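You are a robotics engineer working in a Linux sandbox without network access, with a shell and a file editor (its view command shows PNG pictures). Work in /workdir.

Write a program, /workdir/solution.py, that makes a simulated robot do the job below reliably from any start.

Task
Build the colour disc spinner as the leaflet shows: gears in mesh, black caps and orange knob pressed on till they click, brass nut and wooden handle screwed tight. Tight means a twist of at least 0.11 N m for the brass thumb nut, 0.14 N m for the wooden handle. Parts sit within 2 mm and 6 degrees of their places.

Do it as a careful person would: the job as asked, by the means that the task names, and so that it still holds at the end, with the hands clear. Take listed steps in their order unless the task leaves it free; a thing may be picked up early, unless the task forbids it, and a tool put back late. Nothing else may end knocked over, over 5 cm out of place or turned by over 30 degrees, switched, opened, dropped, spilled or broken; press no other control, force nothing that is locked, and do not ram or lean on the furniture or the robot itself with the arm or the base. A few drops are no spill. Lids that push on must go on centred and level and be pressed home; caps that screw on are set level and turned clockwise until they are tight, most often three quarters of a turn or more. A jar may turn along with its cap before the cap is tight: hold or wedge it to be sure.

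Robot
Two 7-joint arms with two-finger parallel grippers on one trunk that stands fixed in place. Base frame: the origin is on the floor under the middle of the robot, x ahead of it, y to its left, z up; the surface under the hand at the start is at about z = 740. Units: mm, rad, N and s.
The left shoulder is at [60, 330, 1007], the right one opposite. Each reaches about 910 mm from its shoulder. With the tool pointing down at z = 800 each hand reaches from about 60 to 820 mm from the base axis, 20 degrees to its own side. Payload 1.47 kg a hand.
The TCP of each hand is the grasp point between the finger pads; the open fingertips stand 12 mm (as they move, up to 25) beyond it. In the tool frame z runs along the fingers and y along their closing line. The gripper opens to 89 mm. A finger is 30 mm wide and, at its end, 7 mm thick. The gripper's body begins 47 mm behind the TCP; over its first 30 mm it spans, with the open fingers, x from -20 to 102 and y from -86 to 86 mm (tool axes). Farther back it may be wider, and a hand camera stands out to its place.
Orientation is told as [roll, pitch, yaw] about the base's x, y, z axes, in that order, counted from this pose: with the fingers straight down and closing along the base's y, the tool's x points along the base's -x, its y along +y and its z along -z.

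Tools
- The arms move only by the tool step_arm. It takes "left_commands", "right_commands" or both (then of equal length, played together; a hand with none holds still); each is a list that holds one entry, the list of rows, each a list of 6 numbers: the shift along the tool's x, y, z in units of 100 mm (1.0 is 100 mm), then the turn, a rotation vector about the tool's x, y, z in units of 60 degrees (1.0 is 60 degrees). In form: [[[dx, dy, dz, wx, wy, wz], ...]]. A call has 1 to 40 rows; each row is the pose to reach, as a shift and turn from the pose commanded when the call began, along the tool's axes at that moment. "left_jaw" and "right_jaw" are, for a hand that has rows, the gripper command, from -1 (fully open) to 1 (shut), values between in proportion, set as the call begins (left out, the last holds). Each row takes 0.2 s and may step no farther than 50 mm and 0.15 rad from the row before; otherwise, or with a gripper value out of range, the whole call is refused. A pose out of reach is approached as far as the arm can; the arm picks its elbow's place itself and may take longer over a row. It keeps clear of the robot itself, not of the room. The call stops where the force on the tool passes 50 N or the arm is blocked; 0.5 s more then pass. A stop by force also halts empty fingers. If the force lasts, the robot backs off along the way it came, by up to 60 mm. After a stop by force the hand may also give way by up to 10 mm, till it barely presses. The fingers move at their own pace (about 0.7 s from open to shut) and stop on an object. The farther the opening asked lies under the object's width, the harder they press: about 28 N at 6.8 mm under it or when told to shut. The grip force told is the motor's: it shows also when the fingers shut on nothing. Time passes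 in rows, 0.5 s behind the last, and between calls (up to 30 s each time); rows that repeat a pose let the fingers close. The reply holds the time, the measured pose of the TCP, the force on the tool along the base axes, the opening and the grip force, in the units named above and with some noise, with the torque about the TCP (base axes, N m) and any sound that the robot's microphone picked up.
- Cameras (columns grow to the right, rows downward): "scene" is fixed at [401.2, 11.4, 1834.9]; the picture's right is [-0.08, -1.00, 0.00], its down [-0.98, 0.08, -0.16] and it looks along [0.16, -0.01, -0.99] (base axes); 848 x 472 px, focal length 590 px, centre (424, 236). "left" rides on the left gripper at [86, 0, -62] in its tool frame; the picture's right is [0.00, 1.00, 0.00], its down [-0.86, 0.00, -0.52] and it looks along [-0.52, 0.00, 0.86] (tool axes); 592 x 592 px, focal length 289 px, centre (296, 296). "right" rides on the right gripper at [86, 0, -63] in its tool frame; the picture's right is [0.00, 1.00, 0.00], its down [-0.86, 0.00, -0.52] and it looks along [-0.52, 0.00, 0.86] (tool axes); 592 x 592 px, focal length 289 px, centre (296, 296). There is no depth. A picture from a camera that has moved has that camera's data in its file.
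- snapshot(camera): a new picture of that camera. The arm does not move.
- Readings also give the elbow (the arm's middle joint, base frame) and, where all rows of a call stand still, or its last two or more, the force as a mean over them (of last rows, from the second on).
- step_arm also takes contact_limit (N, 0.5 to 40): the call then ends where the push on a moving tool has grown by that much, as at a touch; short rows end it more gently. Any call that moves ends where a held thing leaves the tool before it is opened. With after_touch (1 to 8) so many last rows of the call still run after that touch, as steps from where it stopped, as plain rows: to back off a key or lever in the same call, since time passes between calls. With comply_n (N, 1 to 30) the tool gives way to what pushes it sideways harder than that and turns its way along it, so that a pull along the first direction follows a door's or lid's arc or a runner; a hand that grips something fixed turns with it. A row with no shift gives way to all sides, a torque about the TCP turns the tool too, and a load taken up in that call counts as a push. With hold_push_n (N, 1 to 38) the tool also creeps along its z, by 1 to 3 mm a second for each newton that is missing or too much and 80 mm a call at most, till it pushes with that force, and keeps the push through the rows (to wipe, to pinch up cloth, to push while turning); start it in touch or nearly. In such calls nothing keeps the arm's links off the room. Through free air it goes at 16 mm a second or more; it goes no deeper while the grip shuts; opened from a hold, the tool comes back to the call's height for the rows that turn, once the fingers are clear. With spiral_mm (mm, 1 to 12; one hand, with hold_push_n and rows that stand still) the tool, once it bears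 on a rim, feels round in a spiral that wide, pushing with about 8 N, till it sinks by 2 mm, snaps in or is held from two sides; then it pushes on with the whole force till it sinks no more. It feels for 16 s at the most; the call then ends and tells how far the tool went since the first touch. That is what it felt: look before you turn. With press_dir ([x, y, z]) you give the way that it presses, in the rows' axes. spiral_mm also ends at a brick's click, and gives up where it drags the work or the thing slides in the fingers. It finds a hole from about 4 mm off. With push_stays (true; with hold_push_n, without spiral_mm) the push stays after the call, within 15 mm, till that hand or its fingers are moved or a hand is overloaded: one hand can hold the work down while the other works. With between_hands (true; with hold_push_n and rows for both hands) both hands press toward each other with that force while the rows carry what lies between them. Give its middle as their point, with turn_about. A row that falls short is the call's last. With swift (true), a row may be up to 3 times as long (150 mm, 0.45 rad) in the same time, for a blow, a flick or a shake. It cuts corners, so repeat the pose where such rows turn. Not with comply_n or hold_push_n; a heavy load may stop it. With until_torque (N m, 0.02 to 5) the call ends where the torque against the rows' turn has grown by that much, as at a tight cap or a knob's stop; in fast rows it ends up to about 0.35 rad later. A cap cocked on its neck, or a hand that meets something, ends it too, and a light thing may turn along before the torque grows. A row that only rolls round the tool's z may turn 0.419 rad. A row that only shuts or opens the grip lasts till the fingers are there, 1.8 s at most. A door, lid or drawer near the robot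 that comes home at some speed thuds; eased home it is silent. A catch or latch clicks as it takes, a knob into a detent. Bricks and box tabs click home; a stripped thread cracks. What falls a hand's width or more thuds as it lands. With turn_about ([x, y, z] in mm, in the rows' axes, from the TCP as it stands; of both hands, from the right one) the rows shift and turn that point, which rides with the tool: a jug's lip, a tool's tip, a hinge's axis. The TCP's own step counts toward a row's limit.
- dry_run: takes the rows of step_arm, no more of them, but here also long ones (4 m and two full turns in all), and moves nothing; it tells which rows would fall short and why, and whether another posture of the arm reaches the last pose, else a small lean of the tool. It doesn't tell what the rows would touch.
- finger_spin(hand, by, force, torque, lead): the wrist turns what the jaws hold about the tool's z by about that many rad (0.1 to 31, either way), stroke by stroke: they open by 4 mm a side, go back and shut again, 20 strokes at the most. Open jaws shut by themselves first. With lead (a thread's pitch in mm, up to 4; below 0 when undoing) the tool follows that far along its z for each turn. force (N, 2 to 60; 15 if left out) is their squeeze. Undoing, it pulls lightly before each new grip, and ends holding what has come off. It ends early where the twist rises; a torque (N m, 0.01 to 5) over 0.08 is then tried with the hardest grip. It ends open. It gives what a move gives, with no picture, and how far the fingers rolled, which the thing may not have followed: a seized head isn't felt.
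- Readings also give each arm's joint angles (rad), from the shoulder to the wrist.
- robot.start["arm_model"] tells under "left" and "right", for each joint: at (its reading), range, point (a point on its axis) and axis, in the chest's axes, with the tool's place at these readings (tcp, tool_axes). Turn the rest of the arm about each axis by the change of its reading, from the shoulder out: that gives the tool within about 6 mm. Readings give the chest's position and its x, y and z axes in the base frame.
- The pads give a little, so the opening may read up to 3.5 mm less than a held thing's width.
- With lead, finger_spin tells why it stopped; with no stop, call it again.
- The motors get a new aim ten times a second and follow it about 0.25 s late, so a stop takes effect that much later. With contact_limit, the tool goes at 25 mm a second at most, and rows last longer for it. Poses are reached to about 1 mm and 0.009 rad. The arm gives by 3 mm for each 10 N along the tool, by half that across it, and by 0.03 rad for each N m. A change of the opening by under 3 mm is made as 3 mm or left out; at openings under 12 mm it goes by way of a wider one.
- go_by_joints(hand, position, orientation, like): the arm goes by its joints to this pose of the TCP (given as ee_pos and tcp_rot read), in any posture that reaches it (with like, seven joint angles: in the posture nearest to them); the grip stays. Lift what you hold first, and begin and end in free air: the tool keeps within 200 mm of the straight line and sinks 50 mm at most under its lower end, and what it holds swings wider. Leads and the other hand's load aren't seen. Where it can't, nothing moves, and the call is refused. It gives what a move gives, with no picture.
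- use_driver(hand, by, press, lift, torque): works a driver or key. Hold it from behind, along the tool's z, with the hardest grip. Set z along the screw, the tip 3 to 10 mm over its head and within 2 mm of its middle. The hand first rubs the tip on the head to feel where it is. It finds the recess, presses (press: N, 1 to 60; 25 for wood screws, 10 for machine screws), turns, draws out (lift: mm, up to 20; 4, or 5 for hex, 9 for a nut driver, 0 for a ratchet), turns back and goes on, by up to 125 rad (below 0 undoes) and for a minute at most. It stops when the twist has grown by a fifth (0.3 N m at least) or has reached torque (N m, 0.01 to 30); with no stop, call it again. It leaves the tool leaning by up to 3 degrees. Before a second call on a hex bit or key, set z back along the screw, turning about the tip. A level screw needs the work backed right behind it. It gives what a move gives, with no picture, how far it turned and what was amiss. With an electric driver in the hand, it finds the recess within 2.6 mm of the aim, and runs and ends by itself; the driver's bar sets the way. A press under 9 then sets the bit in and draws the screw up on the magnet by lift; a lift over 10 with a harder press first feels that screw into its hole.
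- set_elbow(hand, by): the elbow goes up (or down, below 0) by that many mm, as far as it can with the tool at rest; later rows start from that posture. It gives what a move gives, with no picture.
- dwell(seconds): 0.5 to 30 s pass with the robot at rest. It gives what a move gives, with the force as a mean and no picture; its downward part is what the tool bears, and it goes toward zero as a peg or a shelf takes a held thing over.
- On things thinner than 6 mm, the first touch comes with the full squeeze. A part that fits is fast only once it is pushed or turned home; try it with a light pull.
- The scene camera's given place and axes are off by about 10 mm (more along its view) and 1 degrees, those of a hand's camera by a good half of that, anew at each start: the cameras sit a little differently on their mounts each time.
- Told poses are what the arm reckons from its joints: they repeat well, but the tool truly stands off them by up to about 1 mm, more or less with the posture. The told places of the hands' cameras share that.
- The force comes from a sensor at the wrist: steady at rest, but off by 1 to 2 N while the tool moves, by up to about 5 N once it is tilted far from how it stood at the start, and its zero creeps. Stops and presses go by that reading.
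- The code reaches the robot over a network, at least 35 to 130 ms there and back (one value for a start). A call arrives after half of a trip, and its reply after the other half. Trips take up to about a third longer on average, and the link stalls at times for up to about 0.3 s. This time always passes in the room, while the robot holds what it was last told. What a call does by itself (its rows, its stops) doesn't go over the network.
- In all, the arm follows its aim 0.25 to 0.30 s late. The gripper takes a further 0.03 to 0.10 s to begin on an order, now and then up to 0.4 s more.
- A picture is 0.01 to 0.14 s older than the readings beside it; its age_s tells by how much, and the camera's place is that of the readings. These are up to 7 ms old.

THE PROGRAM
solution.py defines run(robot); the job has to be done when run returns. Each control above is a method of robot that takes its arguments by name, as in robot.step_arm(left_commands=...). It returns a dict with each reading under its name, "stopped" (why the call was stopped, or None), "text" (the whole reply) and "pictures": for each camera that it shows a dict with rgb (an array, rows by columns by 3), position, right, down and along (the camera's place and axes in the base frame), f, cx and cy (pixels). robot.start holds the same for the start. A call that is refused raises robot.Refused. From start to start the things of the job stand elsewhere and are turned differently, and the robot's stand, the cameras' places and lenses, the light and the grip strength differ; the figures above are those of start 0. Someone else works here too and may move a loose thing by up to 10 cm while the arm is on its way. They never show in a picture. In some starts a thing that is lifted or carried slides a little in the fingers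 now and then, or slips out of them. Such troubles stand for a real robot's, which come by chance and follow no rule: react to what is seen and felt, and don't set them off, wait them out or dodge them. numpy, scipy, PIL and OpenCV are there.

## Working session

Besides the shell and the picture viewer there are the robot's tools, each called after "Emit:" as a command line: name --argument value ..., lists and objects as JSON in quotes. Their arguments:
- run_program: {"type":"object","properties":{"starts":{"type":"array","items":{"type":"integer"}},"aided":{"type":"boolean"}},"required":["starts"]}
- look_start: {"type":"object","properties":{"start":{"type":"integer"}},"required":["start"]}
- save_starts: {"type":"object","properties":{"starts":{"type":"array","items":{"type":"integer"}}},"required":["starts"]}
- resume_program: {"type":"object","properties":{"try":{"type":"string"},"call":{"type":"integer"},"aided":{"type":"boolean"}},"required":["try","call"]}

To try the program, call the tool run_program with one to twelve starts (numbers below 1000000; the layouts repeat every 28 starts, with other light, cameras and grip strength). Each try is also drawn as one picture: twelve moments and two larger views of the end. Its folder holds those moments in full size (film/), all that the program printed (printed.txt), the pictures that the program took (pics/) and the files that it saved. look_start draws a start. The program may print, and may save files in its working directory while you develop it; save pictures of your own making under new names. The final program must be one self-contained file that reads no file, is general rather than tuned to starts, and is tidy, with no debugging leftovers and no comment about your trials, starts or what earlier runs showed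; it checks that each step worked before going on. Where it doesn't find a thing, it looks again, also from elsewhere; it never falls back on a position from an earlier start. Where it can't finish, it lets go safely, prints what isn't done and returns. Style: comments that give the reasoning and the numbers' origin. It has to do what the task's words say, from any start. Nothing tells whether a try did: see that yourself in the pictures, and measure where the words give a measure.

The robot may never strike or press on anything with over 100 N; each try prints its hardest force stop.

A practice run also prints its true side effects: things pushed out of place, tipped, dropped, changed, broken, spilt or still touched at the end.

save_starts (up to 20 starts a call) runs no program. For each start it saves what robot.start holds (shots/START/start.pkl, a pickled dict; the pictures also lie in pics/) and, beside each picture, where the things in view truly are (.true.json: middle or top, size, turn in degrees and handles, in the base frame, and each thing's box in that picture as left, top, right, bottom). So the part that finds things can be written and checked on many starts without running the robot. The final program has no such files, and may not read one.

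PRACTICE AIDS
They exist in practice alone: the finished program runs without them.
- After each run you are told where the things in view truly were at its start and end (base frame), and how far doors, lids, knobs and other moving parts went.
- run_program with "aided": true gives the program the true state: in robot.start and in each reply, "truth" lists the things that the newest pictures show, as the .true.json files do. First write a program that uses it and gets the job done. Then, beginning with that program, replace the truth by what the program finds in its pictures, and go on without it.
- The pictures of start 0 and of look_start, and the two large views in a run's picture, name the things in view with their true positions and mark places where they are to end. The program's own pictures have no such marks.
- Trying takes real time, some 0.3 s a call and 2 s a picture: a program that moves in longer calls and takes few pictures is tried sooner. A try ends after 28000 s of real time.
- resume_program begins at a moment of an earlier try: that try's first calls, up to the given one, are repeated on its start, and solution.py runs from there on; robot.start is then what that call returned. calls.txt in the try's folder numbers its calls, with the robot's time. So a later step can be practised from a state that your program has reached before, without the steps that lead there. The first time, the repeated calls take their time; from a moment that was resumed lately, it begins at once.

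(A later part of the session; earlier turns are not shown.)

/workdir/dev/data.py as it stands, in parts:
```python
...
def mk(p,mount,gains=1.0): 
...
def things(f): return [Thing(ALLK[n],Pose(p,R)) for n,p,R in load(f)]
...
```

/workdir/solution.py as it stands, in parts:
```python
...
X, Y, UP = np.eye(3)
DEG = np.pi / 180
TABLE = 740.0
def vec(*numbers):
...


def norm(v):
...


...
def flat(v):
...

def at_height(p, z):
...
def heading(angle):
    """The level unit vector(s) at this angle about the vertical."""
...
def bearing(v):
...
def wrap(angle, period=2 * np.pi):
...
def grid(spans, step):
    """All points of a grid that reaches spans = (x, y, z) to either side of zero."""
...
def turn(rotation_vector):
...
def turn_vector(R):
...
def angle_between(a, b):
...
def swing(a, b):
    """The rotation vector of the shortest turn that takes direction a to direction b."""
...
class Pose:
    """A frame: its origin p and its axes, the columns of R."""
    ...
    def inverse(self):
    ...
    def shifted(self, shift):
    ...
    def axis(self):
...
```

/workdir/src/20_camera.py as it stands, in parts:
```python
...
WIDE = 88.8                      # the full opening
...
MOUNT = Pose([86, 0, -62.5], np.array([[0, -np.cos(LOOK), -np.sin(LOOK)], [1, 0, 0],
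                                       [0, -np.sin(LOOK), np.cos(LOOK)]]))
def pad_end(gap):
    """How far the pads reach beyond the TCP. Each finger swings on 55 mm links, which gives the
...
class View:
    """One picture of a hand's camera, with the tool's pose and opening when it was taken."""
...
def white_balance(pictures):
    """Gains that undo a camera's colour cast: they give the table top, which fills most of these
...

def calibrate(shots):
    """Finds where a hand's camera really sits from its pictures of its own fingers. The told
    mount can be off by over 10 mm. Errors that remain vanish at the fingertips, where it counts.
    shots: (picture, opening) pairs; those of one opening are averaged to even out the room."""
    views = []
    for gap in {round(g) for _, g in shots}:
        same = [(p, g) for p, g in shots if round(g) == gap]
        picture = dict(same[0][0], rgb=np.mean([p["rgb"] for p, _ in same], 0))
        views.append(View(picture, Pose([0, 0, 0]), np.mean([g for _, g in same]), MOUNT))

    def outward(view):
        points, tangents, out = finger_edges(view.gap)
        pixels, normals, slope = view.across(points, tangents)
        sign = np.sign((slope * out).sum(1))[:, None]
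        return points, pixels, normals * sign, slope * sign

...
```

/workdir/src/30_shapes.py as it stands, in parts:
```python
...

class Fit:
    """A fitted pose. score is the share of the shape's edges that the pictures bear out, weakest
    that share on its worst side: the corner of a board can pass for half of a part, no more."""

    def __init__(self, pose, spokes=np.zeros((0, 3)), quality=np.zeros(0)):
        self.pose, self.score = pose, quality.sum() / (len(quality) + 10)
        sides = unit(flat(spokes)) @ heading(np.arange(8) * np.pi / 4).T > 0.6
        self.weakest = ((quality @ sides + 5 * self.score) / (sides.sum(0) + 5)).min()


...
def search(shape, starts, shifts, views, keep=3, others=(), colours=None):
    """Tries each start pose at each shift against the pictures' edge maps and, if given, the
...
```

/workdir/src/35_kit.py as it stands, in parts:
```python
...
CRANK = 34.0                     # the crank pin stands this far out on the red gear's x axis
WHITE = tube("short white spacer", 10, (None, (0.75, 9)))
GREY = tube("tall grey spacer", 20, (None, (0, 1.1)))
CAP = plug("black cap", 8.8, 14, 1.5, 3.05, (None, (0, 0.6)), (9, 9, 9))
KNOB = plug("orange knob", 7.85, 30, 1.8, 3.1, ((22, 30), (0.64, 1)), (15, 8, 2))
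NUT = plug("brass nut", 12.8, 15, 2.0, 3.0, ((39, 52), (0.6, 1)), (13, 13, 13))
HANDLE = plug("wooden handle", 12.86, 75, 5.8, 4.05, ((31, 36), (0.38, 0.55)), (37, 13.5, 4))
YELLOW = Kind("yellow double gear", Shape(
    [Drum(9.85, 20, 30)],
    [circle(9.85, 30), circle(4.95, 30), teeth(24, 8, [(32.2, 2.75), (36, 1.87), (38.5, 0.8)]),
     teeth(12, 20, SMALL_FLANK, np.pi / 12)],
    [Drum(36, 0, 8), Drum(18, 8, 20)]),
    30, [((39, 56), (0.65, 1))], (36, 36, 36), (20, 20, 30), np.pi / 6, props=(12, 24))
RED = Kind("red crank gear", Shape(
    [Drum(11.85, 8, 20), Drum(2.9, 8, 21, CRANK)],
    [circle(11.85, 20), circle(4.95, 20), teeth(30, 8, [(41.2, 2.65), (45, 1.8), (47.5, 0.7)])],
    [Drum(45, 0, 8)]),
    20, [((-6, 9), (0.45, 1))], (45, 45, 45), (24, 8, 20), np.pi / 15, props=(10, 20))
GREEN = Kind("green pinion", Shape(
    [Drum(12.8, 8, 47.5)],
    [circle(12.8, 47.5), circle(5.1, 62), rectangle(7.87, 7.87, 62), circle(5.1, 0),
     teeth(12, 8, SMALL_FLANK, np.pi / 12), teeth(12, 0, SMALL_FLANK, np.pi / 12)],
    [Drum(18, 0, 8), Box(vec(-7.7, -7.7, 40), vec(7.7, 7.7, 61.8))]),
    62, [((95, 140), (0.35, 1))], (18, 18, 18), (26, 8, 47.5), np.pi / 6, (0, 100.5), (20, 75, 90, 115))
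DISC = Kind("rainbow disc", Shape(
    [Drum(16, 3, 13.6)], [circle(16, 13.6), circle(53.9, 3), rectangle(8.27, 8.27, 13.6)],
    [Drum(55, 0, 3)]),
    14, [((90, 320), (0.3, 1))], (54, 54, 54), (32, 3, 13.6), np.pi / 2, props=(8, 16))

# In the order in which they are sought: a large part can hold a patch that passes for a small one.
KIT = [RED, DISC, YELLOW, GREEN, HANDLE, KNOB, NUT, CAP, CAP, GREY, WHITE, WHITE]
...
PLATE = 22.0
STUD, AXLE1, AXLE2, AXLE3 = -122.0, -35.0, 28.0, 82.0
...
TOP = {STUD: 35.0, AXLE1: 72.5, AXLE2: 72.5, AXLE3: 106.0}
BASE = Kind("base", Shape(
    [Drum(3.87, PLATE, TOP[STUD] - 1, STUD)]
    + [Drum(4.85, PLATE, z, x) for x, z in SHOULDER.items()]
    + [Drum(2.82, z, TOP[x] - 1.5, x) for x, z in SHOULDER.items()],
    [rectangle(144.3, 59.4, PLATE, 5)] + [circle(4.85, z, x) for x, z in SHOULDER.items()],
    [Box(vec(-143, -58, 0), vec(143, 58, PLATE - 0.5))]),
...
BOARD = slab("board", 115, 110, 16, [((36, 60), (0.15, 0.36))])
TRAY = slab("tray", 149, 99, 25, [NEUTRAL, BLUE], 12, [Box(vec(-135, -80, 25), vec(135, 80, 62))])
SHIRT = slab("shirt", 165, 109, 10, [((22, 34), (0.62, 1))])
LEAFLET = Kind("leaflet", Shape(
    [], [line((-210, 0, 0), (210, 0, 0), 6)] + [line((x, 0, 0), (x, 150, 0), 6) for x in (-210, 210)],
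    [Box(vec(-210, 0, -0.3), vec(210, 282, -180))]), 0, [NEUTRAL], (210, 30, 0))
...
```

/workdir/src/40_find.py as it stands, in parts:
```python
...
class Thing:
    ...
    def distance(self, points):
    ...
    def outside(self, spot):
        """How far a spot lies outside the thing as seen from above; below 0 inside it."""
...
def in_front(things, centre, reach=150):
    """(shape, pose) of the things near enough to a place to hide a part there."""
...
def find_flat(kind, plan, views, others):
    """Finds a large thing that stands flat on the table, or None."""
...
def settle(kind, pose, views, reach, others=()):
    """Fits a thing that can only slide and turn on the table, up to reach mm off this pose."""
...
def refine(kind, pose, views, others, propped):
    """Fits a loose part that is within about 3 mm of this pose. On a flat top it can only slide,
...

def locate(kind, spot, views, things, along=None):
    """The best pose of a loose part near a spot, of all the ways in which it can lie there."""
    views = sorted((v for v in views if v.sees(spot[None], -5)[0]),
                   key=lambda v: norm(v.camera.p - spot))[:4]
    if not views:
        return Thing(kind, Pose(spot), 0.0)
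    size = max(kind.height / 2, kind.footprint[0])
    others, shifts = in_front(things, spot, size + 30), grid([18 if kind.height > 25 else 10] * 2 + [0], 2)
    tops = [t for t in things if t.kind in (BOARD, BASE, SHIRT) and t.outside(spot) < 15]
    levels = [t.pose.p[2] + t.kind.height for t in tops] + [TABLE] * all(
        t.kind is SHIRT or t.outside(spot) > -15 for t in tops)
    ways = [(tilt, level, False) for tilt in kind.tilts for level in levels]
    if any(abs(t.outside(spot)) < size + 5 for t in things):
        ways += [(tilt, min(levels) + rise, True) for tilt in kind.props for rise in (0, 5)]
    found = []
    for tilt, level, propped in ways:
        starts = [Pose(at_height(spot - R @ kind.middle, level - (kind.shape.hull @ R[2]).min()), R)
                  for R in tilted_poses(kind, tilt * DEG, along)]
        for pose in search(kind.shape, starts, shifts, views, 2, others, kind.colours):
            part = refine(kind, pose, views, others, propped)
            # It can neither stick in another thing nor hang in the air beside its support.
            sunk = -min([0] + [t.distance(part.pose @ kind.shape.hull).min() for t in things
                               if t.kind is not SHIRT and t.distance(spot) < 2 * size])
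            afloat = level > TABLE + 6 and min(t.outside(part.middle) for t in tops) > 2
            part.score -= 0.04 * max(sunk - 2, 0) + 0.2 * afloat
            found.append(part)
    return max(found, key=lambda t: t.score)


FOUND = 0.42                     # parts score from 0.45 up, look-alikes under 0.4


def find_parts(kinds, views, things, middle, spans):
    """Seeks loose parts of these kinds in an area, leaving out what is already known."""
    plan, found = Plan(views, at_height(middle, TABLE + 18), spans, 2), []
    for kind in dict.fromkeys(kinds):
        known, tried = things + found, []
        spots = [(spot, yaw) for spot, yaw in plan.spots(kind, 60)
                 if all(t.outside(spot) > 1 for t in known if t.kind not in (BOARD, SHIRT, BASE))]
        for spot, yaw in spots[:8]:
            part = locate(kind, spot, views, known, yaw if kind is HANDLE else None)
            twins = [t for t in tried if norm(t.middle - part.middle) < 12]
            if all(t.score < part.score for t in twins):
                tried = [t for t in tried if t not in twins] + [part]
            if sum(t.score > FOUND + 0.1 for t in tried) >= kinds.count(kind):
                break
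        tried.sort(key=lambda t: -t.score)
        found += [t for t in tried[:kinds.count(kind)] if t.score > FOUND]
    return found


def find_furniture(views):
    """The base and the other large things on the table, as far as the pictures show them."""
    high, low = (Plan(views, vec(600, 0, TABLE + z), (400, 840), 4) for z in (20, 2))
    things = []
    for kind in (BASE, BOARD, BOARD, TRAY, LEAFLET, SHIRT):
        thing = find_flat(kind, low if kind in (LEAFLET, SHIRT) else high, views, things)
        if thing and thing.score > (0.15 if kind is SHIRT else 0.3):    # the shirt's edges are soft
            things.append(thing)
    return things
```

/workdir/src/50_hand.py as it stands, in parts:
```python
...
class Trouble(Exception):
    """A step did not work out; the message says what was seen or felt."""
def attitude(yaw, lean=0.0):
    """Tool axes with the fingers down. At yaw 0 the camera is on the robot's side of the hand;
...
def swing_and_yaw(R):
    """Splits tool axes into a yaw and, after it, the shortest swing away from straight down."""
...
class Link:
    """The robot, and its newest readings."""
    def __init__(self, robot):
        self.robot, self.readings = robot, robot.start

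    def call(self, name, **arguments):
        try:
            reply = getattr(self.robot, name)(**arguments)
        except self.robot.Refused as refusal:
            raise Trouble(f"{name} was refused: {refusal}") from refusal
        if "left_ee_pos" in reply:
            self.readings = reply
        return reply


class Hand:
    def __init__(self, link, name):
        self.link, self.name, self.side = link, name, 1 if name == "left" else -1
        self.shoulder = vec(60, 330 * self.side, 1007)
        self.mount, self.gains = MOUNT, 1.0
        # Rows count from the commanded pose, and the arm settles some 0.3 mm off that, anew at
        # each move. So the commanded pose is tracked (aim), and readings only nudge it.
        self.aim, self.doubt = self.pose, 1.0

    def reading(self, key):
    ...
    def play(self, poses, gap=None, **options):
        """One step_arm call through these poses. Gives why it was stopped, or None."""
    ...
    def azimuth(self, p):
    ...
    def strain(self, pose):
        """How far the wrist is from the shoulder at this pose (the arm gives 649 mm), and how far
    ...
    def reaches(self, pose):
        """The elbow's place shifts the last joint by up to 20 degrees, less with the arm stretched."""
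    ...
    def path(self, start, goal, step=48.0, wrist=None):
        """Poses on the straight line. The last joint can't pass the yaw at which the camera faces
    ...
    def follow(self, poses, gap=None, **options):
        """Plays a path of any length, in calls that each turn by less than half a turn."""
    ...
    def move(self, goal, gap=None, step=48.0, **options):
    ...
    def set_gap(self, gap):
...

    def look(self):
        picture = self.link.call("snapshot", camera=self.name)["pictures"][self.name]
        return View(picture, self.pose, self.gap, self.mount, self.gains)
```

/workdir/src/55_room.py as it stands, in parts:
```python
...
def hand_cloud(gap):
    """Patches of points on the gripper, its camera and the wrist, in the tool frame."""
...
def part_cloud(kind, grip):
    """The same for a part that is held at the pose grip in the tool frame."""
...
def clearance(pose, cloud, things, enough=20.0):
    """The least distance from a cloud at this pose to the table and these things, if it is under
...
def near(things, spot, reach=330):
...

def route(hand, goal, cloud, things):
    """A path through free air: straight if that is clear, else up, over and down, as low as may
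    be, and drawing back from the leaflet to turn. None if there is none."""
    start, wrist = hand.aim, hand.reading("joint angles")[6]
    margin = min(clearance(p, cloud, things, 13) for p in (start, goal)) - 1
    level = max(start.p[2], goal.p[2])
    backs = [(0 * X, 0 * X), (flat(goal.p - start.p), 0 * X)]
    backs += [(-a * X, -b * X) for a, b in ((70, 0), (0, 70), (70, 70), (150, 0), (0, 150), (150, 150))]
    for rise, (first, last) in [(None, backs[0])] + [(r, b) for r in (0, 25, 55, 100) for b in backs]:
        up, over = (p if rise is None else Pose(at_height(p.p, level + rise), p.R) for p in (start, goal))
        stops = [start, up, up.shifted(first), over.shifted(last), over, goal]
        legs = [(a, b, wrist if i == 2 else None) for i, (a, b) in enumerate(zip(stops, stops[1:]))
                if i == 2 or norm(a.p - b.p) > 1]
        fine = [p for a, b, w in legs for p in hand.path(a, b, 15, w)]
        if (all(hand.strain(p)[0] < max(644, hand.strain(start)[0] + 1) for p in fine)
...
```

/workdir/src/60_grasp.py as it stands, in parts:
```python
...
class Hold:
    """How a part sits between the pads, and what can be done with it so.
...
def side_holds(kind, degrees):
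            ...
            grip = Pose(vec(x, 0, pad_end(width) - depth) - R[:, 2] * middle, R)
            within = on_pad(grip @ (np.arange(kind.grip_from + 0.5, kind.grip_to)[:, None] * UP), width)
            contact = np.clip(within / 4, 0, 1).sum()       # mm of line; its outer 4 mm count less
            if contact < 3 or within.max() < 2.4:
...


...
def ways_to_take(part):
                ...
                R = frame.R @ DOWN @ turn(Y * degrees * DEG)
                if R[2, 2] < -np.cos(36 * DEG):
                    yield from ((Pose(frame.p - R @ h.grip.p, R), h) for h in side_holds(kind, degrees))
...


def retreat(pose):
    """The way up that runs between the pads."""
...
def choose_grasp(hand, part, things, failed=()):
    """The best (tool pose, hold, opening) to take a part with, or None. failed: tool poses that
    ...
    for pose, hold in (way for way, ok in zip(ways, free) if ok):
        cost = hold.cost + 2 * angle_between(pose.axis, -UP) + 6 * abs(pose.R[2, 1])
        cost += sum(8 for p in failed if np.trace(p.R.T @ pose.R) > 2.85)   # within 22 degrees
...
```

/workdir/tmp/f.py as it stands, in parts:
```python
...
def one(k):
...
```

```bash
cd /workdir; python - <<'EOF'
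import re
def sub(f,a,b,n=1):
    s=open(f).read(); assert a in s,(f,a); open(f,'w').write(s.replace(a,b,n))

# shapes: groups of shapes
sub('src/30_shapes.py','''class Fit:
''','''class Group:
    """Several shapes that are fitted as one. members: (shape, pose within the group)."""

    def __init__(self, members):
        self.members = members

    def edges(self, pose, view, others=()):
        placed = [(shape, pose @ place) for shape, place in self.members]
        edges = [shape.edges(place, view, [*placed[:i], *placed[i + 1:], *others])
                 for i, (shape, place) in enumerate(placed)]
        return tuple(np.vstack(rows) for rows in zip(*edges))


class Fit:
''')

sub('src/35_kit.py','''# In the order in which''','''# A gear turned by a tooth looks the same but for its second wheel, its square or its crank pin:
# the turn from tooth to tooth, and how many of these it takes till all is the same again.
TWINS = {YELLOW: (np.pi / 12, 2), GREEN: (np.pi / 6, 3), RED: (np.pi / 15, 30)}

# In the order in which''')

sub('src/40_find.py','''def locate(''','''def untwin(kind, pose, views, others):
    """Of the turns of a gear that fit its teeth, the one that also fits the rest of it. Where the
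    pictures don't tell, it stays as it is."""
    pitch, count = TWINS.get(kind, (0, 1))
    poses = [pose.turned(pose.axis * k * pitch) for k in range(count)]
    scores = [fit(kind.shape, p, views, np.ones(6), (), others=others).score for p in poses]
    return poses[np.argmax(scores)] if max(scores) > scores[0] + 0.005 else pose


def locate(''')
sub('src/40_find.py','''FOUND = 0.42                     # parts score from 0.45 up, look-alikes under 0.4
''','''LIKELY, FOUND = 0.36, 0.42       # parts score from 0.42 up, look-alikes under 0.4
''')
sub('src/40_find.py','if t.score > FOUND]','if t.score > LIKELY]')
sub('src/40_find.py','''def find_furniture(views):
    """The base and the other large things on the table, as far as the pictures show them."""''','''def find_flat_things(kinds, views, known):
    """The base and the other large things on the table, as far as the pictures show them."""''')
sub('src/40_find.py','''    for kind in (BASE, BOARD, BOARD, TRAY, LEAFLET, SHIRT):
        thing = find_flat(kind, low if kind in (LEAFLET, SHIRT) else high, views, things)''','''    for kind in kinds:
        thing = find_flat(kind, low if kind in (LEAFLET, SHIRT) else high, views, known + things)''')

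# hand
sub('src/50_hand.py','''        self.robot, self.readings = robot, robot.start
''','''        self.robot, self.readings, self.snaps = robot, robot.start, 0
''')
sub('src/50_hand.py','''            self.readings = reply
''','''            self.readings = reply
        self.snaps += sum("snap" in line or "click" in line
                          for line in reply["text"].splitlines() if line.startswith("heard"))
''')
sub('src/50_hand.py','''        self.mount, self.gains = MOUNT, 1.0
''','''        self.mount, self.gains = MOUNT, 1.0
        self.part, self.hold = None, None             # what it carries, and how
''')
sub('src/50_hand.py','''    def look(self):
        picture = self.link.call("snapshot", camera=self.name)["pictures"][self.name]
        return View(picture, self.pose, self.gap, self.mount, self.gains)
''','''    def shoot(self):
        picture = self.link.call("snapshot", camera=self.name)["pictures"][self.name]
        return picture, self.pose, self.gap

    def look(self):
        return View(*self.shoot(), self.mount, self.gains)

    def spin(self, **arguments):
        stopped = self.link.call("finger_spin", hand=self.name, **arguments)["stopped"]
        self.aim, self.doubt = self.pose, 1.0
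        return stopped or ""
''')
sub('src/20_camera.py','''    shots: (picture, opening) pairs; those of one opening are averaged to even out the room."""
    views = []
    for gap in {round(g) for _, g in shots}:
        same = [(p, g) for p, g in shots if round(g) == gap]
''','''    series: lists of (picture, tool, opening), each of one opening; its pictures are averaged to
    even out the room."""
    views = []
    for shots in series:
        same = [(p, g) for p, _, g in shots]
''')
sub('src/20_camera.py','def calibrate(shots):','def calibrate(series):')

sub('src/60_grasp.py','np.cos(36 * DEG)','np.cos(56 * DEG)')
sub('src/60_grasp.py','kind.grip_from + 0.5\n                    and','kind.grip_from + 1.5\n                    and')
sub('src/60_grasp.py','cost = hold.cost + 2 * angle_between(pose.axis, -UP) +','cost = hold.cost + 4 * angle_between(pose.axis, -UP) ** 2 +')

s=open('src/55_room.py').read()
i=s.index('def route(')
s=s[:i]+'''def lowest(pose, cloud):
    """How high the lowest point of a cloud at this pose is over the table."""
    return min((pose @ points)[:, 2].min() for points in cloud) - TABLE


def route(hand, goal, cloud, things, floor):
    """A path through free air: straight if that is clear, else up, over and down, as low as may
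    be, and drawing back from the leaflet to turn. A long way is flown at least floor mm over the
    table. None if there is no path."""
    start, wrist = hand.aim, hand.reading("joint angles")[6]
    margin = min(clearance(p, cloud, things, 13) for p in (start, goal)) - 1
    lacks = [max(floor - lowest(p, cloud), 0) * (norm(flat(goal.p - start.p)) > 80)
             for p in (start, goal)]
    level = max(start.p[2] + lacks[0], goal.p[2] + lacks[1])
    backs = [(0 * X, 0 * X), (flat(goal.p - start.p), 0 * X)]
    backs += [(-a * X, -b * X) for a, b in ((70, 0), (0, 70), (70, 70), (150, 0), (0, 150), (150, 150))]
    plans = [] if any(lacks) else [(start, goal, *backs[0])]
    plans += [(*(Pose(at_height(p.p, level + rise), p.R) for p in (start, goal)), *back)
              for rise in (0, 25, 55, 100) for back in backs]
    for up, over, first, last in plans:
        stops = [start, up, up.shifted(first), over.shifted(last), over, goal]
        legs = [(a, b, wrist if i == 2 else None) for i, (a, b) in enumerate(zip(stops, stops[1:]))
                if i == 2 or norm(a.p - b.p) > 1]
        fine = [p for a, b, w in legs for p in hand.path(a, b, 15, w)]
        if (all(hand.strain(p)[0] < max(644, hand.strain(start)[0] + 1) for p in fine)
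                and all(clearance(p, cloud, near(things, p.p), margin) >= margin for p in fine)):
            # The arm lags by a row and would cut corners, so it rests for a row at each.
            return [p for a, b, w in legs for p in hand.path(a, b, 48 if w else 30, w) + [b]]
    return None
'''
open('src/55_room.py','w').write(s)
EOF
cat > src/70_bench.py <<'EOF'


# ---------------------------------------------------------------------------------------------
# The table: looking it over and moving above it
# ---------------------------------------------------------------------------------------------

# Where the left hand stands to photograph its half of the table (x, y, yaw in degrees); the right
# hand mirrors that. From 280 mm up, every part is then seen from two or more sides.
SURVEY = [(545, 620, 180), (515, 420, 180), (675, 400, 180), (675, 140, 170), (517, 130, 160),
          (570, -10, 150), (375, 180, 180)]
FURNITURE = [BOARD, BOARD, TRAY, LEAFLET, SHIRT]
CRUISE = 90.0                    # no loose part stands taller: the pinion on a board reaches 78 mm


class Bench:
    """The two hands, and what is known of the things on the table. One hand works at a time."""

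    def __init__(self, robot):
        self.link = Link(robot)
        self.hands = Hand(self.link, "left"), Hand(self.link, "right")
        self.things, self.base, self.surveys = [], None, 0

    @property
    def mounted(self):
        return [t for t in self.things if t.mounted]

    def besides(self, thing):
        return [t for t in self.things if t is not thing]

    def hands_for(self, spot):
        """The hands that can work at a spot, the nearer one first."""
        hands = sorted(self.hands, key=lambda hand: -hand.side * spot[1])
        return hands if abs(spot[1]) < 180 else hands[:1]

    @staticmethod
    def cloud(hand, gap=None):
        """The hand with what it carries, at its present opening and at gap."""
        gaps = {round(g) for g in (hand.gap, gap) if g is not None}
        load = part_cloud(hand.part.kind, hand.hold.grip) if hand.part else []
        return [patch for g in gaps for patch in hand_cloud(g)] + load

    def travel(self, hand, goal, gap=None, floor=CRUISE):
        poses = route(hand, goal, self.cloud(hand, gap), self.things, floor)
        if not poses:
            raise Trouble(f"the {hand.name} hand finds no free way to {goal.p.round()}")
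        if stopped := hand.follow(poses, gap):
            raise Trouble(f"the {hand.name} hand was stopped on its way: {stopped}")

    def park(self, hand):
        rest = Pose([330, 450 * hand.side, 1000], attitude(150 * DEG * hand.side))
        if norm(hand.aim.p - rest.p) > 10:
            self.travel(hand, rest)

    def fly(self, hand, goal, gap=None, floor=CRUISE):
        """Takes a hand to a pose through free air, once the other one is out of the way."""
        self.park(self.hands[hand is self.hands[0]])
        self.travel(hand, goal, gap, floor)

    def rise(self, hand, height):
        """Straight up, till the hand and what it carries are this high over the table."""
        lack = height - lowest(hand.aim, self.cloud(hand))
        return hand.shift(lack * UP, step=15) if lack > 1 else None

    def survey(self):
        """Photographs the whole table and finds anew all that isn't mounted yet. Each further
        survey looks from other places."""
        nudge = [vec(0, 0, 0), vec(-25, 55, -25), vec(-10, -55, -25)][self.surveys % 3]
        views = []
        for hand in self.hands:
            shots = []
            for x, y, yaw in SURVEY:
                self.fly(hand, Pose((vec(x, y, 930) + nudge) * (1, hand.side, 1),
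                                    attitude(yaw * DEG * hand.side, -22 * DEG)), WIDE)
                shots.append(hand.shoot())
            if hand.mount is MOUNT:
                narrow = []
                for _ in range(2):
                    hand.shift(vec(-20, 50 * hand.side, 20), 24)
                    hand.set_gap(24)
                    narrow.append(hand.shoot())
                hand.mount = calibrate([shots, narrow])
                hand.gains = white_balance([picture for picture, _, _ in shots])
            views += [View(*shot, hand.mount, hand.gains) for shot in shots]
        self.surveys += 1
        if not (self.base and self.refit_base(views, reach=9)):
            self.find_base(views)
        known = [self.base] + self.mounted
        self.things = known + find_flat_things(FURNITURE, views, known)
        wanted = list(KIT)
        for part in self.mounted:
            wanted.remove(part.kind)
        self.things += find_parts(wanted, views, self.things, vec(560, 0, 0), (360, 700))

    def find_base(self, views):
        found = find_flat_things([BASE], views, [])
        if not found:
            raise Trouble("the base is nowhere to be seen")
        if self.base is None:
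            self.base = found[0]
        elif self.mounted:       # parts hide the axles that tell its ends apart
            turned = wrap(found[0].pose.yaw - self.base.pose.yaw, np.pi)
            self.put_base(Pose(found[0].pose.p, turn(UP * turned) @ self.base.pose.R))
        else:
            self.put_base(found[0].pose)

    def put_base(self, pose):
        change = pose @ self.base.pose.inverse()
        for thing in [self.base] + self.mounted:
            thing.pose = change @ thing.pose

    def refit_base(self, views, others=(), reach=3):
        """Fits the base, with all that is on it, to new pictures; tells whether it is still there.
        Its height may give a little, because the tool's told place is off by up to 1 mm."""
        group = Group([(t.kind.shape, self.base.pose.inverse() @ t.pose)
                       for t in [self.base] + self.mounted])
        pose = Pose(at_height(self.base.pose.p, TABLE), turn(UP * self.base.pose.yaw))
        starts = [pose.turned(UP * a) for a in np.arange(-reach, reach + 1, 1.5) / 150]
        pose = search(group, starts, grid((reach, reach, 0), 1), views, 1, others)[0]
        result = fit(group, pose, views, [3, 3, 0.4, 1e-4, 1e-4, 0.05], others=others,
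                     slack=0.5 if len(views) > 1 else 0.1)
        if result.score > 0.25:
            self.put_base(result.pose)
        return result.score > 0.25

    def look_at(self, hand, spot, size, yaw):
        """A close picture of something that reaches size mm from a spot, with the hand's yaw as
        near to this one as the arm and the things around allow."""
        around, cloud = near(self.things, spot), hand_cloud(round(WIDE))
        # Some 45 mm beyond the open fingertips, a small part is in full view and 155 mm away.
        offset = vec(14, 0, -58) * max(1, 0.8 + size / 70)
        options = [(abs(aside) + abs(lean) + 60 * scale, aside, lean, scale)
                   for aside in range(-165, 181, 15) for lean in (0, -15, -30, 15)
                   for scale in (1, 1.35, 1.8)]
        for _, aside, lean, scale in sorted(options):
            R = attitude(yaw + aside * DEG, lean * DEG)
            pose = Pose(spot + R @ offset * scale, R)
            if hand.reaches(pose) and clearance(pose, cloud, around, 15) >= 15:
                self.fly(hand, pose, WIDE)
                return hand.look()
        raise Trouble(f"the {hand.name} hand can't get a close look at {spot.round()}")

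    def inspect(self, hand, part):
        """Looks at a loose part from two sides, and from both ends if it lies, as only one of them
        may have a hole. If it isn't there, it is forgotten."""
        kind, spot = part.kind, part.middle
        if abs(part.pose.axis[2]) < 0.7:
            yaws = bearing(part.pose.axis) + vec(0, np.pi)
        else:
            yaws = hand.azimuth(spot) + vec(125, 235) * DEG
        now = swing_and_yaw(hand.aim.R)[1]
        views = [self.look_at(hand, spot, max(kind.height / 2, kind.footprint[0]), yaw)
                 for yaw in sorted(yaws, key=lambda yaw: abs(wrap(yaw - now)))]
        others = self.besides(part)
        for thing in near(others, spot, 45):          # a grasp may have only a few mm to spare
            if thing.kind in (BOARD, TRAY):
                thing.pose = settle(thing.kind, thing.pose, views, 2.5).pose
        seen = locate(kind, spot, views, others)
        if seen.score < FOUND:
            self.things.remove(part)
            raise Trouble(f"it isn't at {spot.round()} any more")
        part.pose = untwin(kind, seen.pose, views, in_front(others, spot))
        part.score, part.propped = seen.score, seen.propped
EOF
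cat > src/80_job.py <<'EOF'


# ---------------------------------------------------------------------------------------------
# The job
# ---------------------------------------------------------------------------------------------

# The leaflet's steps: the part, its pin (None: the crank pin), and the height of its underside
# over the base's when it is home.
STEPS = [(HANDLE, STUD, PLATE), (GREY, AXLE1, PLATE), (WHITE, AXLE2, PLATE), (WHITE, AXLE3, PLATE),
         (YELLOW, AXLE2, 32), (GREEN, AXLE3, 32), (RED, AXLE1, 42), (CAP, AXLE1, 63),
         (CAP, AXLE2, 63), (KNOB, None, 50.5), (DISC, AXLE3, 79.5), (NUT, AXLE3, 95)]
PIN_NAMES = {STUD: "the stud", AXLE1: "the first axle", AXLE2: "the middle axle",
             AXLE3: "the long axle", None: "the crank pin"}
# Pitch (M8 and M6 threads) and the twist to reach: some 40 % over what the task calls tight.
THREADS = {HANDLE: (1.25, 0.2), NUT: (1.0, 0.16)}
MATES = {GREEN: YELLOW, RED: YELLOW, KNOB: RED, DISC: GREEN}    # whose turn a part has to follow


def upright(grip, spot, yaw, spin=None, period=0.0):
    """The tool pose, near this yaw, that holds a part upright with its underside at a spot and,
    if given, with the part's own yaw at spin (give or take its period)."""
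    R = attitude(yaw)
    R = turn(swing(R @ grip.axis, UP)) @ R
    if spin is not None:
        R = turn(UP * wrap(spin - bearing(R @ grip.R[:, 0]), period)) @ R
    return Pose(spot - R @ grip.p, R)


class Job(Bench):
    def __init__(self, robot):
        super().__init__(robot)
        self.failed = []         # grasps of the present step that did not work
        self.pushes = 0
        self.stuck = None        # a part that is on its pin but not home

    # ---- Taking hold and letting go ----

    def close_on(self, hand, part, pose, hold):
        """Goes down to a grasp, shuts the fingers and checks that the part is between them."""
        if hand.move(pose, step=4, contact_limit=5):
            short = norm(hand.pose.p - pose.p)
            if short > 2:
                self.failed.append(pose)
                raise Trouble(f"the fingers met something {short:.0f} mm short of the grasp")
            hand.shift(0.7 * UP)
        hand.set_gap(0)
        if abs(hand.gap - hold.width) > 3.5:
            self.failed.append(pose)
            gap = hand.gap
            hand.set_gap(min(max(gap, hold.width) + 6, WIDE))
            raise Trouble(f"the fingers shut to {gap:.0f} mm instead of {hold.width:.0f} mm")
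        grip = hold.grip.shifted(hand.pose.local(pose.p) * (1, 0, 1))
        hand.part, hand.hold = part, Hold(grip, hold.width, hold.lean, hold.cost)
        self.things.remove(part)

    def let_go(self, hand, spare=14):
        """Opens the fingers and notes the part where the hand left it."""
        part, hold = hand.part, hand.hold
        part.pose, hand.part = hand.pose @ hold.grip, None
        self.things.append(part)
        hand.set_gap(min(hold.width + spare, WIDE))
        return part

    def stand_down(self, hand, pose, floor=CRUISE):
        """Lowers what the hand carries till the table takes it, at about this pose."""
        self.fly(hand, pose.shifted(30 * UP), floor=floor)
        hand.move(pose.shifted(-8 * UP), step=2.5, contact_limit=3)
        self.check_grip(hand)
        part = self.let_go(hand)
        self.rise(hand, (part.pose @ part.kind.shape.hull)[:, 2].max() - TABLE + 20)

    @staticmethod
    def check_grip(hand):
        if hand.gap < hand.hold.width - 5:
            raise Trouble("it slipped out of the fingers")

    # ---- The base ----

    def carry_base(self):
        """Brings the base to the bare strip in front of the robot, where both hands reach it at
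        any yaw. It is taken by its two short axles, which flank its middle."""
        hand = next((h for h in self.hands if h.part), None) or self.take_base()
        cloud = part_cloud(BASE, Pose([0, 0, 0]))
        places = [Pose([x, 0, TABLE], turn(UP * np.pi / 2)) for x in (370, 345, 320, 295)]
        place = max(places, key=lambda p: clearance(p.shifted(60 * X + 3 * UP), cloud, self.things, 3))
        self.stand_down(hand, place @ hand.hold.grip.inverse(), floor=0)
        self.base.pose = Pose(at_height(self.base.pose.p, TABLE), turn(UP * self.base.pose.yaw))
        if not self.refit_base([hand.look()], reach=9):
            self.survey()

    def take_base(self):
        base, width = self.base, AXLE2 - AXLE1 + 10
        # With the fingertips 43 mm up, the gripper's links pass over the long axle.
        middle = vec((AXLE1 + AXLE2) / 2, 0, 43 + pad_end(width))
        grips = [Pose(middle, attitude(yaw)).inverse() for yaw in (np.pi / 2, -np.pi / 2)]

        def merit(hand, grip):
            pose = base.pose @ grip.inverse()
            return (100 * (hand.reaches(pose) and hand.reaches(pose.shifted(45 * UP)))
                    + clearance(pose, hand_cloud(85), self.besides(base), 25)
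                    - hand.strain(pose)[0] / 50 - hand.strain(pose)[1])

        hand, grip = max(((h, g) for h in self.hands for g in grips), key=lambda way: merit(*way))
        self.fly(hand, (base.pose @ grip.inverse()).shifted(45 * UP), 85)
        if not self.refit_base([hand.look()], reach=6):
            self.survey()
            raise Trouble("it had been moved")
        pose = base.pose @ grip.inverse()
        hand.move(pose.shifted(35 * UP))
        self.close_on(hand, base, pose, Hold(grip, width, None, 0))
        hand.shift(35 * UP, step=7)                   # clear of the boards and of what lies flat
        return hand

    # ---- Loose parts ----

    def pick(self, kind):
        """Takes a loose part of this kind in the best way there is, or makes room for that."""
        parts = [t for t in self.things if t.kind is kind and not t.mounted]
        if not parts:
            self.survey()
            return
        part = self.stuck if self.stuck in parts else min(parts, key=lambda t: t.middle[0])
        hands = self.hands_for(part.middle)
        if part is not self.stuck:
            self.inspect(hands[0], part)
        for hand in hands:
            if grasp := choose_grasp(hand, part, self.things, self.failed):
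                return self.take(hand, part, *grasp)
        self.make_room(hands[0], part)

    def take(self, hand, part, pose, hold, gap):
        back = retreat(pose)
        if part.kind.period:     # the hold doesn't say where the teeth are
            hold = Hold(pose.inverse() @ part.pose, hold.width, hold.lean, hold.cost)
        self.fly(hand, pose.shifted(45 * back), gap)
        seen = refine(part.kind, part.pose, [hand.look()], in_front(self.besides(part), part.middle),
                      part.propped)
        shift = seen.middle - part.middle
        if seen.score < 0.25 or norm(shift) > 4:
            self.failed.append(pose)
            self.stuck = None
            raise Trouble("it doesn't look as expected from over the grasp")
        if not part.propped:     # else one picture can't tell a shift from a rise
            pose = pose.shifted(flat(shift))
        hand.move(pose.shifted(35 * back))
        self.close_on(hand, part, pose, hold)
        hand.shift(45 * back, step=10)
        if part is self.stuck:
            self.stuck = None
            self.rise(hand, TOP[AXLE3] + 10)
        self.check_grip(hand)

    def stage(self, hand):
        """Sets a part down on the bare table, stood up or turned, to be taken anew. The fingers
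        point toward the robot's middle, which keeps the wrist off the table and off its stops."""
        kind, grip = hand.part.kind, hand.hold.grip
        R = attitude(80 * DEG * hand.side, hand.hold.lean)
        cloud = self.cloud(hand, hand.hold.width + 14)
        offset = at_height(R @ (grip @ kind.middle), (grip @ kind.shape.hull @ R[2]).min())
        spots = [vec(x, y * hand.side, TABLE) for y in (260, 310, 360) for x in (370, 325, 280)]

        def room(spot):
            return (min([90] + [t.distance(spot + 8 * UP) for t in self.things]) / 6
                    + clearance(Pose(spot - offset + 15 * UP, R), cloud, self.things, 12))

        self.stand_down(hand, Pose(max(spots, key=room) - offset, R))

    def make_room(self, hand, part):
        """No finger fits beside a part that lies against a board, so the board is pushed 22 mm
        away, with shut fingers on the edge that faces the part. It may move 50 mm in all."""
        boards = [t for t in self.things if t.kind is BOARD and -10 < t.outside(part.middle) < 45]
        if not boards or self.pushes >= 2:
            self.things.remove(part)
            raise Trouble("the fingers can't get at it")
        board = boards[0]
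        local = board.pose.local(part.middle)
        i = np.argmax(np.abs(local[:2]) - BOARD.footprint[:2])
        out, along = board.pose.R[:, i] * np.sign(local[i]), board.pose.R[:, 1 - i]
        edge = board.pose.p + out * BOARD.footprint[i] + UP * (7 + pad_end(0))
        poses = [Pose(edge + out * away + along * aside, attitude(bearing(along) + yaw))
                 for aside in sorted(range(-80, 81, 10), key=abs) for away in (10, 12, 15)
                 for yaw in (0, np.pi)]

        def merit(pose):
            room = min(clearance(pose.shifted(z * UP), hand_cloud(0), near(self.things, pose.p), 4)
                       for z in (0, 20, 45))
            swept = clearance(pose.shifted(-28 * out), hand_cloud(0), self.besides(board), 0)
            return room + swept / 10 - norm(pose.p - edge) / 60 - 10 * (not hand.reaches(pose))

        pose = max(poses, key=merit)
        self.fly(hand, pose.shifted(45 * UP), 0)
        if hand.move(pose, step=3, contact_limit=5) and hand.pose.p[2] > pose.p[2] + 4:
            raise Trouble("the fingers don't fit beside the board")
        self.pushes += 1
        hand.shift(-out * ((pose.p - edge) @ out - 7.5 + 22), step=3, contact_limit=15)
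        hand.shift(3 * out)
        self.rise(hand, CRUISE)
        self.survey()

    # ---- Mounting ----

    def part(self, kind):
        return next(t for t in self.mounted if t.kind is kind)

    def pin(self, x):
        """The top of a pin."""
        if x is None:
            return self.part(RED).pose @ vec(CRANK, 0, 22)
        return self.base.pose @ vec(x, 0, TOP[x])

    def spin(self, kind):
        """The yaw at which a part drops into its mate; None if any will do. Gears mesh when, on
        the line between their axles, one is as far past a tooth as the other is short of a gap."""
        if kind is DISC:
            return self.part(GREEN).pose.yaw
        if kind not in (GREEN, RED):
            return None
        toward = self.base.pose.yaw + np.pi * (kind is RED)
        (mate_teeth, mate_phase), (own_teeth, own_phase) = (
            ((24, 0), (12, np.pi / 12)) if kind is GREEN else ((12, np.pi / 12), (30, 0)))
        past = (toward - self.part(YELLOW).pose.yaw - mate_phase) * mate_teeth
        return toward + np.pi - own_phase + (past - np.pi) / own_teeth

    def over_pin(self, hand, x, z, yaw):
        kind = hand.part.kind
        return upright(hand.hold.grip, at_height(self.pin(x), z), yaw, self.spin(kind), kind.period)

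    def lookout(self, hand, x, yaw):
        """A pose near a pin from which the camera sees its top past the part in the hand."""
        pose = self.over_pin(hand, x, self.pin(x)[2] + 14, yaw)
        pose = pose.shifted(-flat(pose.R[:, 0]) * min(hand.part.kind.footprint[:2]))
        while clearance(pose, self.cloud(hand), self.things, 10) < 10:
            pose = pose.shifted(5 * UP)
        return pose

    def choose_yaw(self, hand, x, z):
        """The hand's yaw that leaves the most room around a pin, with its last joint well off its
        stops. The crank is to point across the base, away from the caps and the handle."""
        cloud = hand_cloud(round(hand.hold.width + 10))
        around = near(self.things, self.pin(x), 200)

        def merit(yaw):
            pose = self.over_pin(hand, x, z + 3, yaw)
            crank = (pose @ hand.hold.grip).R[:, 0] @ self.base.pose.R[:, 0]
            return (clearance(pose, cloud, around, 8) - 100 * (not hand.reaches(pose))
                    - hand.strain(pose)[1] - 5 * abs(crank) * (hand.part.kind is RED))

        return max(np.arange(0, 360, 12) * DEG, key=merit)

    def refit_grip(self, hand, view):
        """Finds how the part sits in the fingers now. It can slide along the pads and turn on them."""
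        kind, hold = hand.part.kind, hand.hold
        held = view.tool @ hold.grip
        pivot = UP * (kind.grip_to - 4)
        starts = [held.turned(view.tool.R[:, 1] * tilt * DEG, held @ pivot).turned(UP * spin * DEG, held @ pivot)
                  for tilt in (0, -5, 5) for spin in ((0, -3, 3, -6, 6) if kind.period else (0,))]
        found = search(kind.shape, starts, grid((4, 0, 6), 1) @ view.tool.R.T, [view], 3)
        result = max((fit(kind.shape, pose, [view], [1, 0.2, 1, 0.005, 0.03, 0.1], (2, 1.5, 1), 0.1,
                          frame=view.tool.R, pivot=pivot) for pose in [held] + found),
                     key=lambda f: f.score)
        if result.score < 0.25:
            hold.lean = 0.0
            raise Trouble("it doesn't sit in the fingers as expected")
        hold.grip = view.tool.inverse() @ result.pose

    def refit_mounted(self, part, views, others, heights):
        """Fits the height and turn of a part on its pin. heights: the rises to try."""
        kind = part.kind
        others = in_front(self.besides(part), part.middle) + list(others)
        pitch = TWINS.get(kind, (kind.period, 1))[0]
        spins = np.arange(-pitch / 2, pitch / 2 + 1e-6, 1.2 / kind.footprint[0])
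        starts = [part.pose.turned(UP * a) for a in spins]
        found = search(kind.shape, starts, np.outer(heights, UP), views, 2, others, kind.colours)
        spread = [0.3, 0.3, 2 if len(heights) > 1 else 0.1, 0.005, 0.005, 0.1]
        result = max((fit(kind.shape, pose, views, spread, slack=0.1, others=others)
                      for pose in found), key=lambda f: f.score)
        result.pose = untwin(kind, result.pose, views, others)
        return result

    def aim_at(self, hand, x, yaw):
        """Sees the part, the pin and the part's mate in one picture, so that the errors of the
        arm and the camera mostly cancel."""
        kind = hand.part.kind
        self.fly(hand, self.lookout(hand, x, yaw))
        self.check_grip(hand)
        view = hand.look()
        self.refit_grip(hand, view)
        grip = hand.hold.grip
        if kind in THREADS and (norm(flat(grip.p)) > 1.5 or angle_between(grip.axis, -UP) > 2.5 * DEG):
            hand.hold.lean = 0.0
            raise Trouble("it has slid off the wrist's axis")
        held = [(kind.shape, view.tool @ grip)]
        if not self.refit_base([view], held):
            hand.hold.lean, self.surveys = 0.0, self.surveys
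            raise Trouble("the base isn't where it was")
        if kind in MATES:
            mate = self.part(MATES[kind])
            result = self.refit_mounted(mate, [view], held, [0])
            if result.score > 0.25:
                mate.pose = result.pose

    def slide_on(self, hand, z, near_enough):
        """Lowers the part along its pin till its underside is at z. Bores leave 0.2 mm of play and
        the arm lands 0.5 mm off, so where the part catches on an edge, the hand rubs it round in
        widening circles under a push of 4 N, which is too light to drag the base."""
        for radius in (0.5, 0.9, 1.3, 1.7, None):
            lack = (hand.pose @ hand.hold.grip).p[2] - z
            hand.shift(-(lack + 2) * UP, step=2.5, contact_limit=3)
            self.check_grip(hand)
            held = hand.pose @ hand.hold.grip
            if held.p[2] - z < near_enough:
                return
            if radius is None:
                raise Trouble(f"it catches {held.p[2] - z:.0f} mm over its place")
            twist = radius / 12 if hand.part.kind.period else 0
            hand.play([hand.aim.turned(UP * twist * np.sin(2 * a), held.p).shifted(radius * heading(a))
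                       for a in np.arange(13) * np.pi / 6] + [hand.aim], hold_push_n=4)

    def press(self, hand, snaps):
        """Presses a cap or the knob till it clicks. The pads hold it up to about 20 N; for more
        the shut fingers press on its top."""
        for force in (10, 15):
            if self.link.snaps == snaps:
                hand.play([hand.aim] * 7, hold_push_n=force)
        part = self.let_go(hand, 10)
        if self.link.snaps == snaps:
            top = part.pose @ (UP * part.kind.height)
            self.rise(hand, top[2] - TABLE + 12)
            hand.move(Pose(top + UP * (pad_end(0) + 6), hand.aim.R), 0)
            hand.set_gap(0)
            hand.shift(-15 * UP, step=2, contact_limit=3)
            for force in (20, 32):
                if self.link.snaps == snaps:
                    hand.play([hand.aim] * 8, hold_push_n=force)
        return part

    def screw(self, hand):
        """Turns the handle or the nut clockwise till the wrist feels the twist that makes it tight."""
        part = hand.part
        lead, torque = THREADS[part.kind]
        part.pose, hand.part = hand.pose @ hand.hold.grip, None     # the strokes end open
        self.things.append(part)
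        for _ in range(5):
            stopped = hand.spin(by=28, force=15, torque=torque, lead=lead)
            if "torque asked for" in stopped:
                return part
            if "hold nothing" in stopped:
                break
        hand.set_gap(part.kind.grip_width + 14)
        raise Trouble(f"it didn't get tight ({stopped})")

    def mount(self, hand, x, seat):
        kind = hand.part.kind
        # The long axle would meet the gripper's body, 47 mm behind the TCP, before a short spacer
        # is down. That is let go a little higher, and slides the rest by itself.
        low = max(TABLE + seat, self.pin(x)[2] + 6 - 47 - hand.hold.grip.p[2])
        yaw = self.choose_yaw(hand, x, low)
        self.aim_at(hand, x, yaw)
        top, snaps = self.pin(x)[2], self.link.snaps
        hand.move(self.over_pin(hand, x, max((hand.aim @ hand.hold.grip).p[2], top + 10), yaw), step=20)
        hand.move(self.over_pin(hand, x, top + 3, yaw), step=8)
        self.slide_on(hand, low, top - low - 3 if kind in THREADS else 3 if kind.bore else 2)
        if kind in THREADS:
            part = self.screw(hand)
        else:
            part = self.press(hand, snaps) if kind.bore else self.let_go(hand, 10)
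        self.rise(hand, max(top - TABLE + 8, seat + kind.height + 25))
        self.confirm(hand, part, x, seat)

    def confirm(self, hand, part, x, seat):
        """Checks by eye that the part is on its pin and down on its seat."""
        kind, views = part.kind, [hand.look()]
        yaw = swing_and_yaw(hand.aim.R)[1]
        for aside in (100, -100, None):
            part.pose = Pose(at_height(self.pin(x), TABLE + seat), turn(UP * part.pose.yaw))
            self.refit_base(views[-1:], [(kind.shape, part.pose)])
            home = at_height(self.pin(x), self.base.pose.p[2] + seat)
            part.pose = Pose(home, part.pose.R)
            result = self.refit_mounted(part, views, (), np.arange(-1, self.pin(x)[2] - home[2] + 3))
            high = result.pose.p[2] - home[2]
            if result.score > 0.3 and abs(high) < 1.5:
                part.pose, part.mounted = Pose(home, turn(UP * result.pose.yaw)), True
                return
            if aside:
                views.append(self.look_at(hand, part.middle, kind.footprint[0], yaw + aside * DEG))
        if result.score > 0.3:
            part.pose, part.propped, self.stuck = result.pose, True, part
            raise Trouble(f"it sits {high:.1f} mm too high")
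        self.things.remove(part)
        raise Trouble(f"it isn't to be seen on {PIN_NAMES[x]}")

    # ---- Going through the steps ----

    def attempt(self, name, action):
        """Repeats an action till it reports that its step is done. After any trouble the hands go
        straight up, and the next round starts from what is then known."""
        self.failed, troubles = [], 0
        for _ in range(24):
            try:
                if action():
                    return
            except Trouble as trouble:
                print(f"{name}: {trouble}")
                troubles += 1
                self.recover()
                if troubles >= 9:
                    break
        raise Trouble(f"{name} could not be done")

    def recover(self):
        for hand in self.hands:
            if hand.part and hand.gap < hand.hold.width - 5:
                hand.part = None
            self.rise(hand, TOP[AXLE3] + 10)

    def ready_base(self):
        if not any(t is self.base for t in self.things) and not any(h.part for h in self.hands):
            self.survey()
        if self.base.pose.p[0] > 400 or any(h.part for h in self.hands):
            self.carry_base()
        return self.base.pose.p[0] <= 400

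    def advance(self, kind, x, seat):
        """One round of work on a step: take the part, turn it the right way up, or mount it."""
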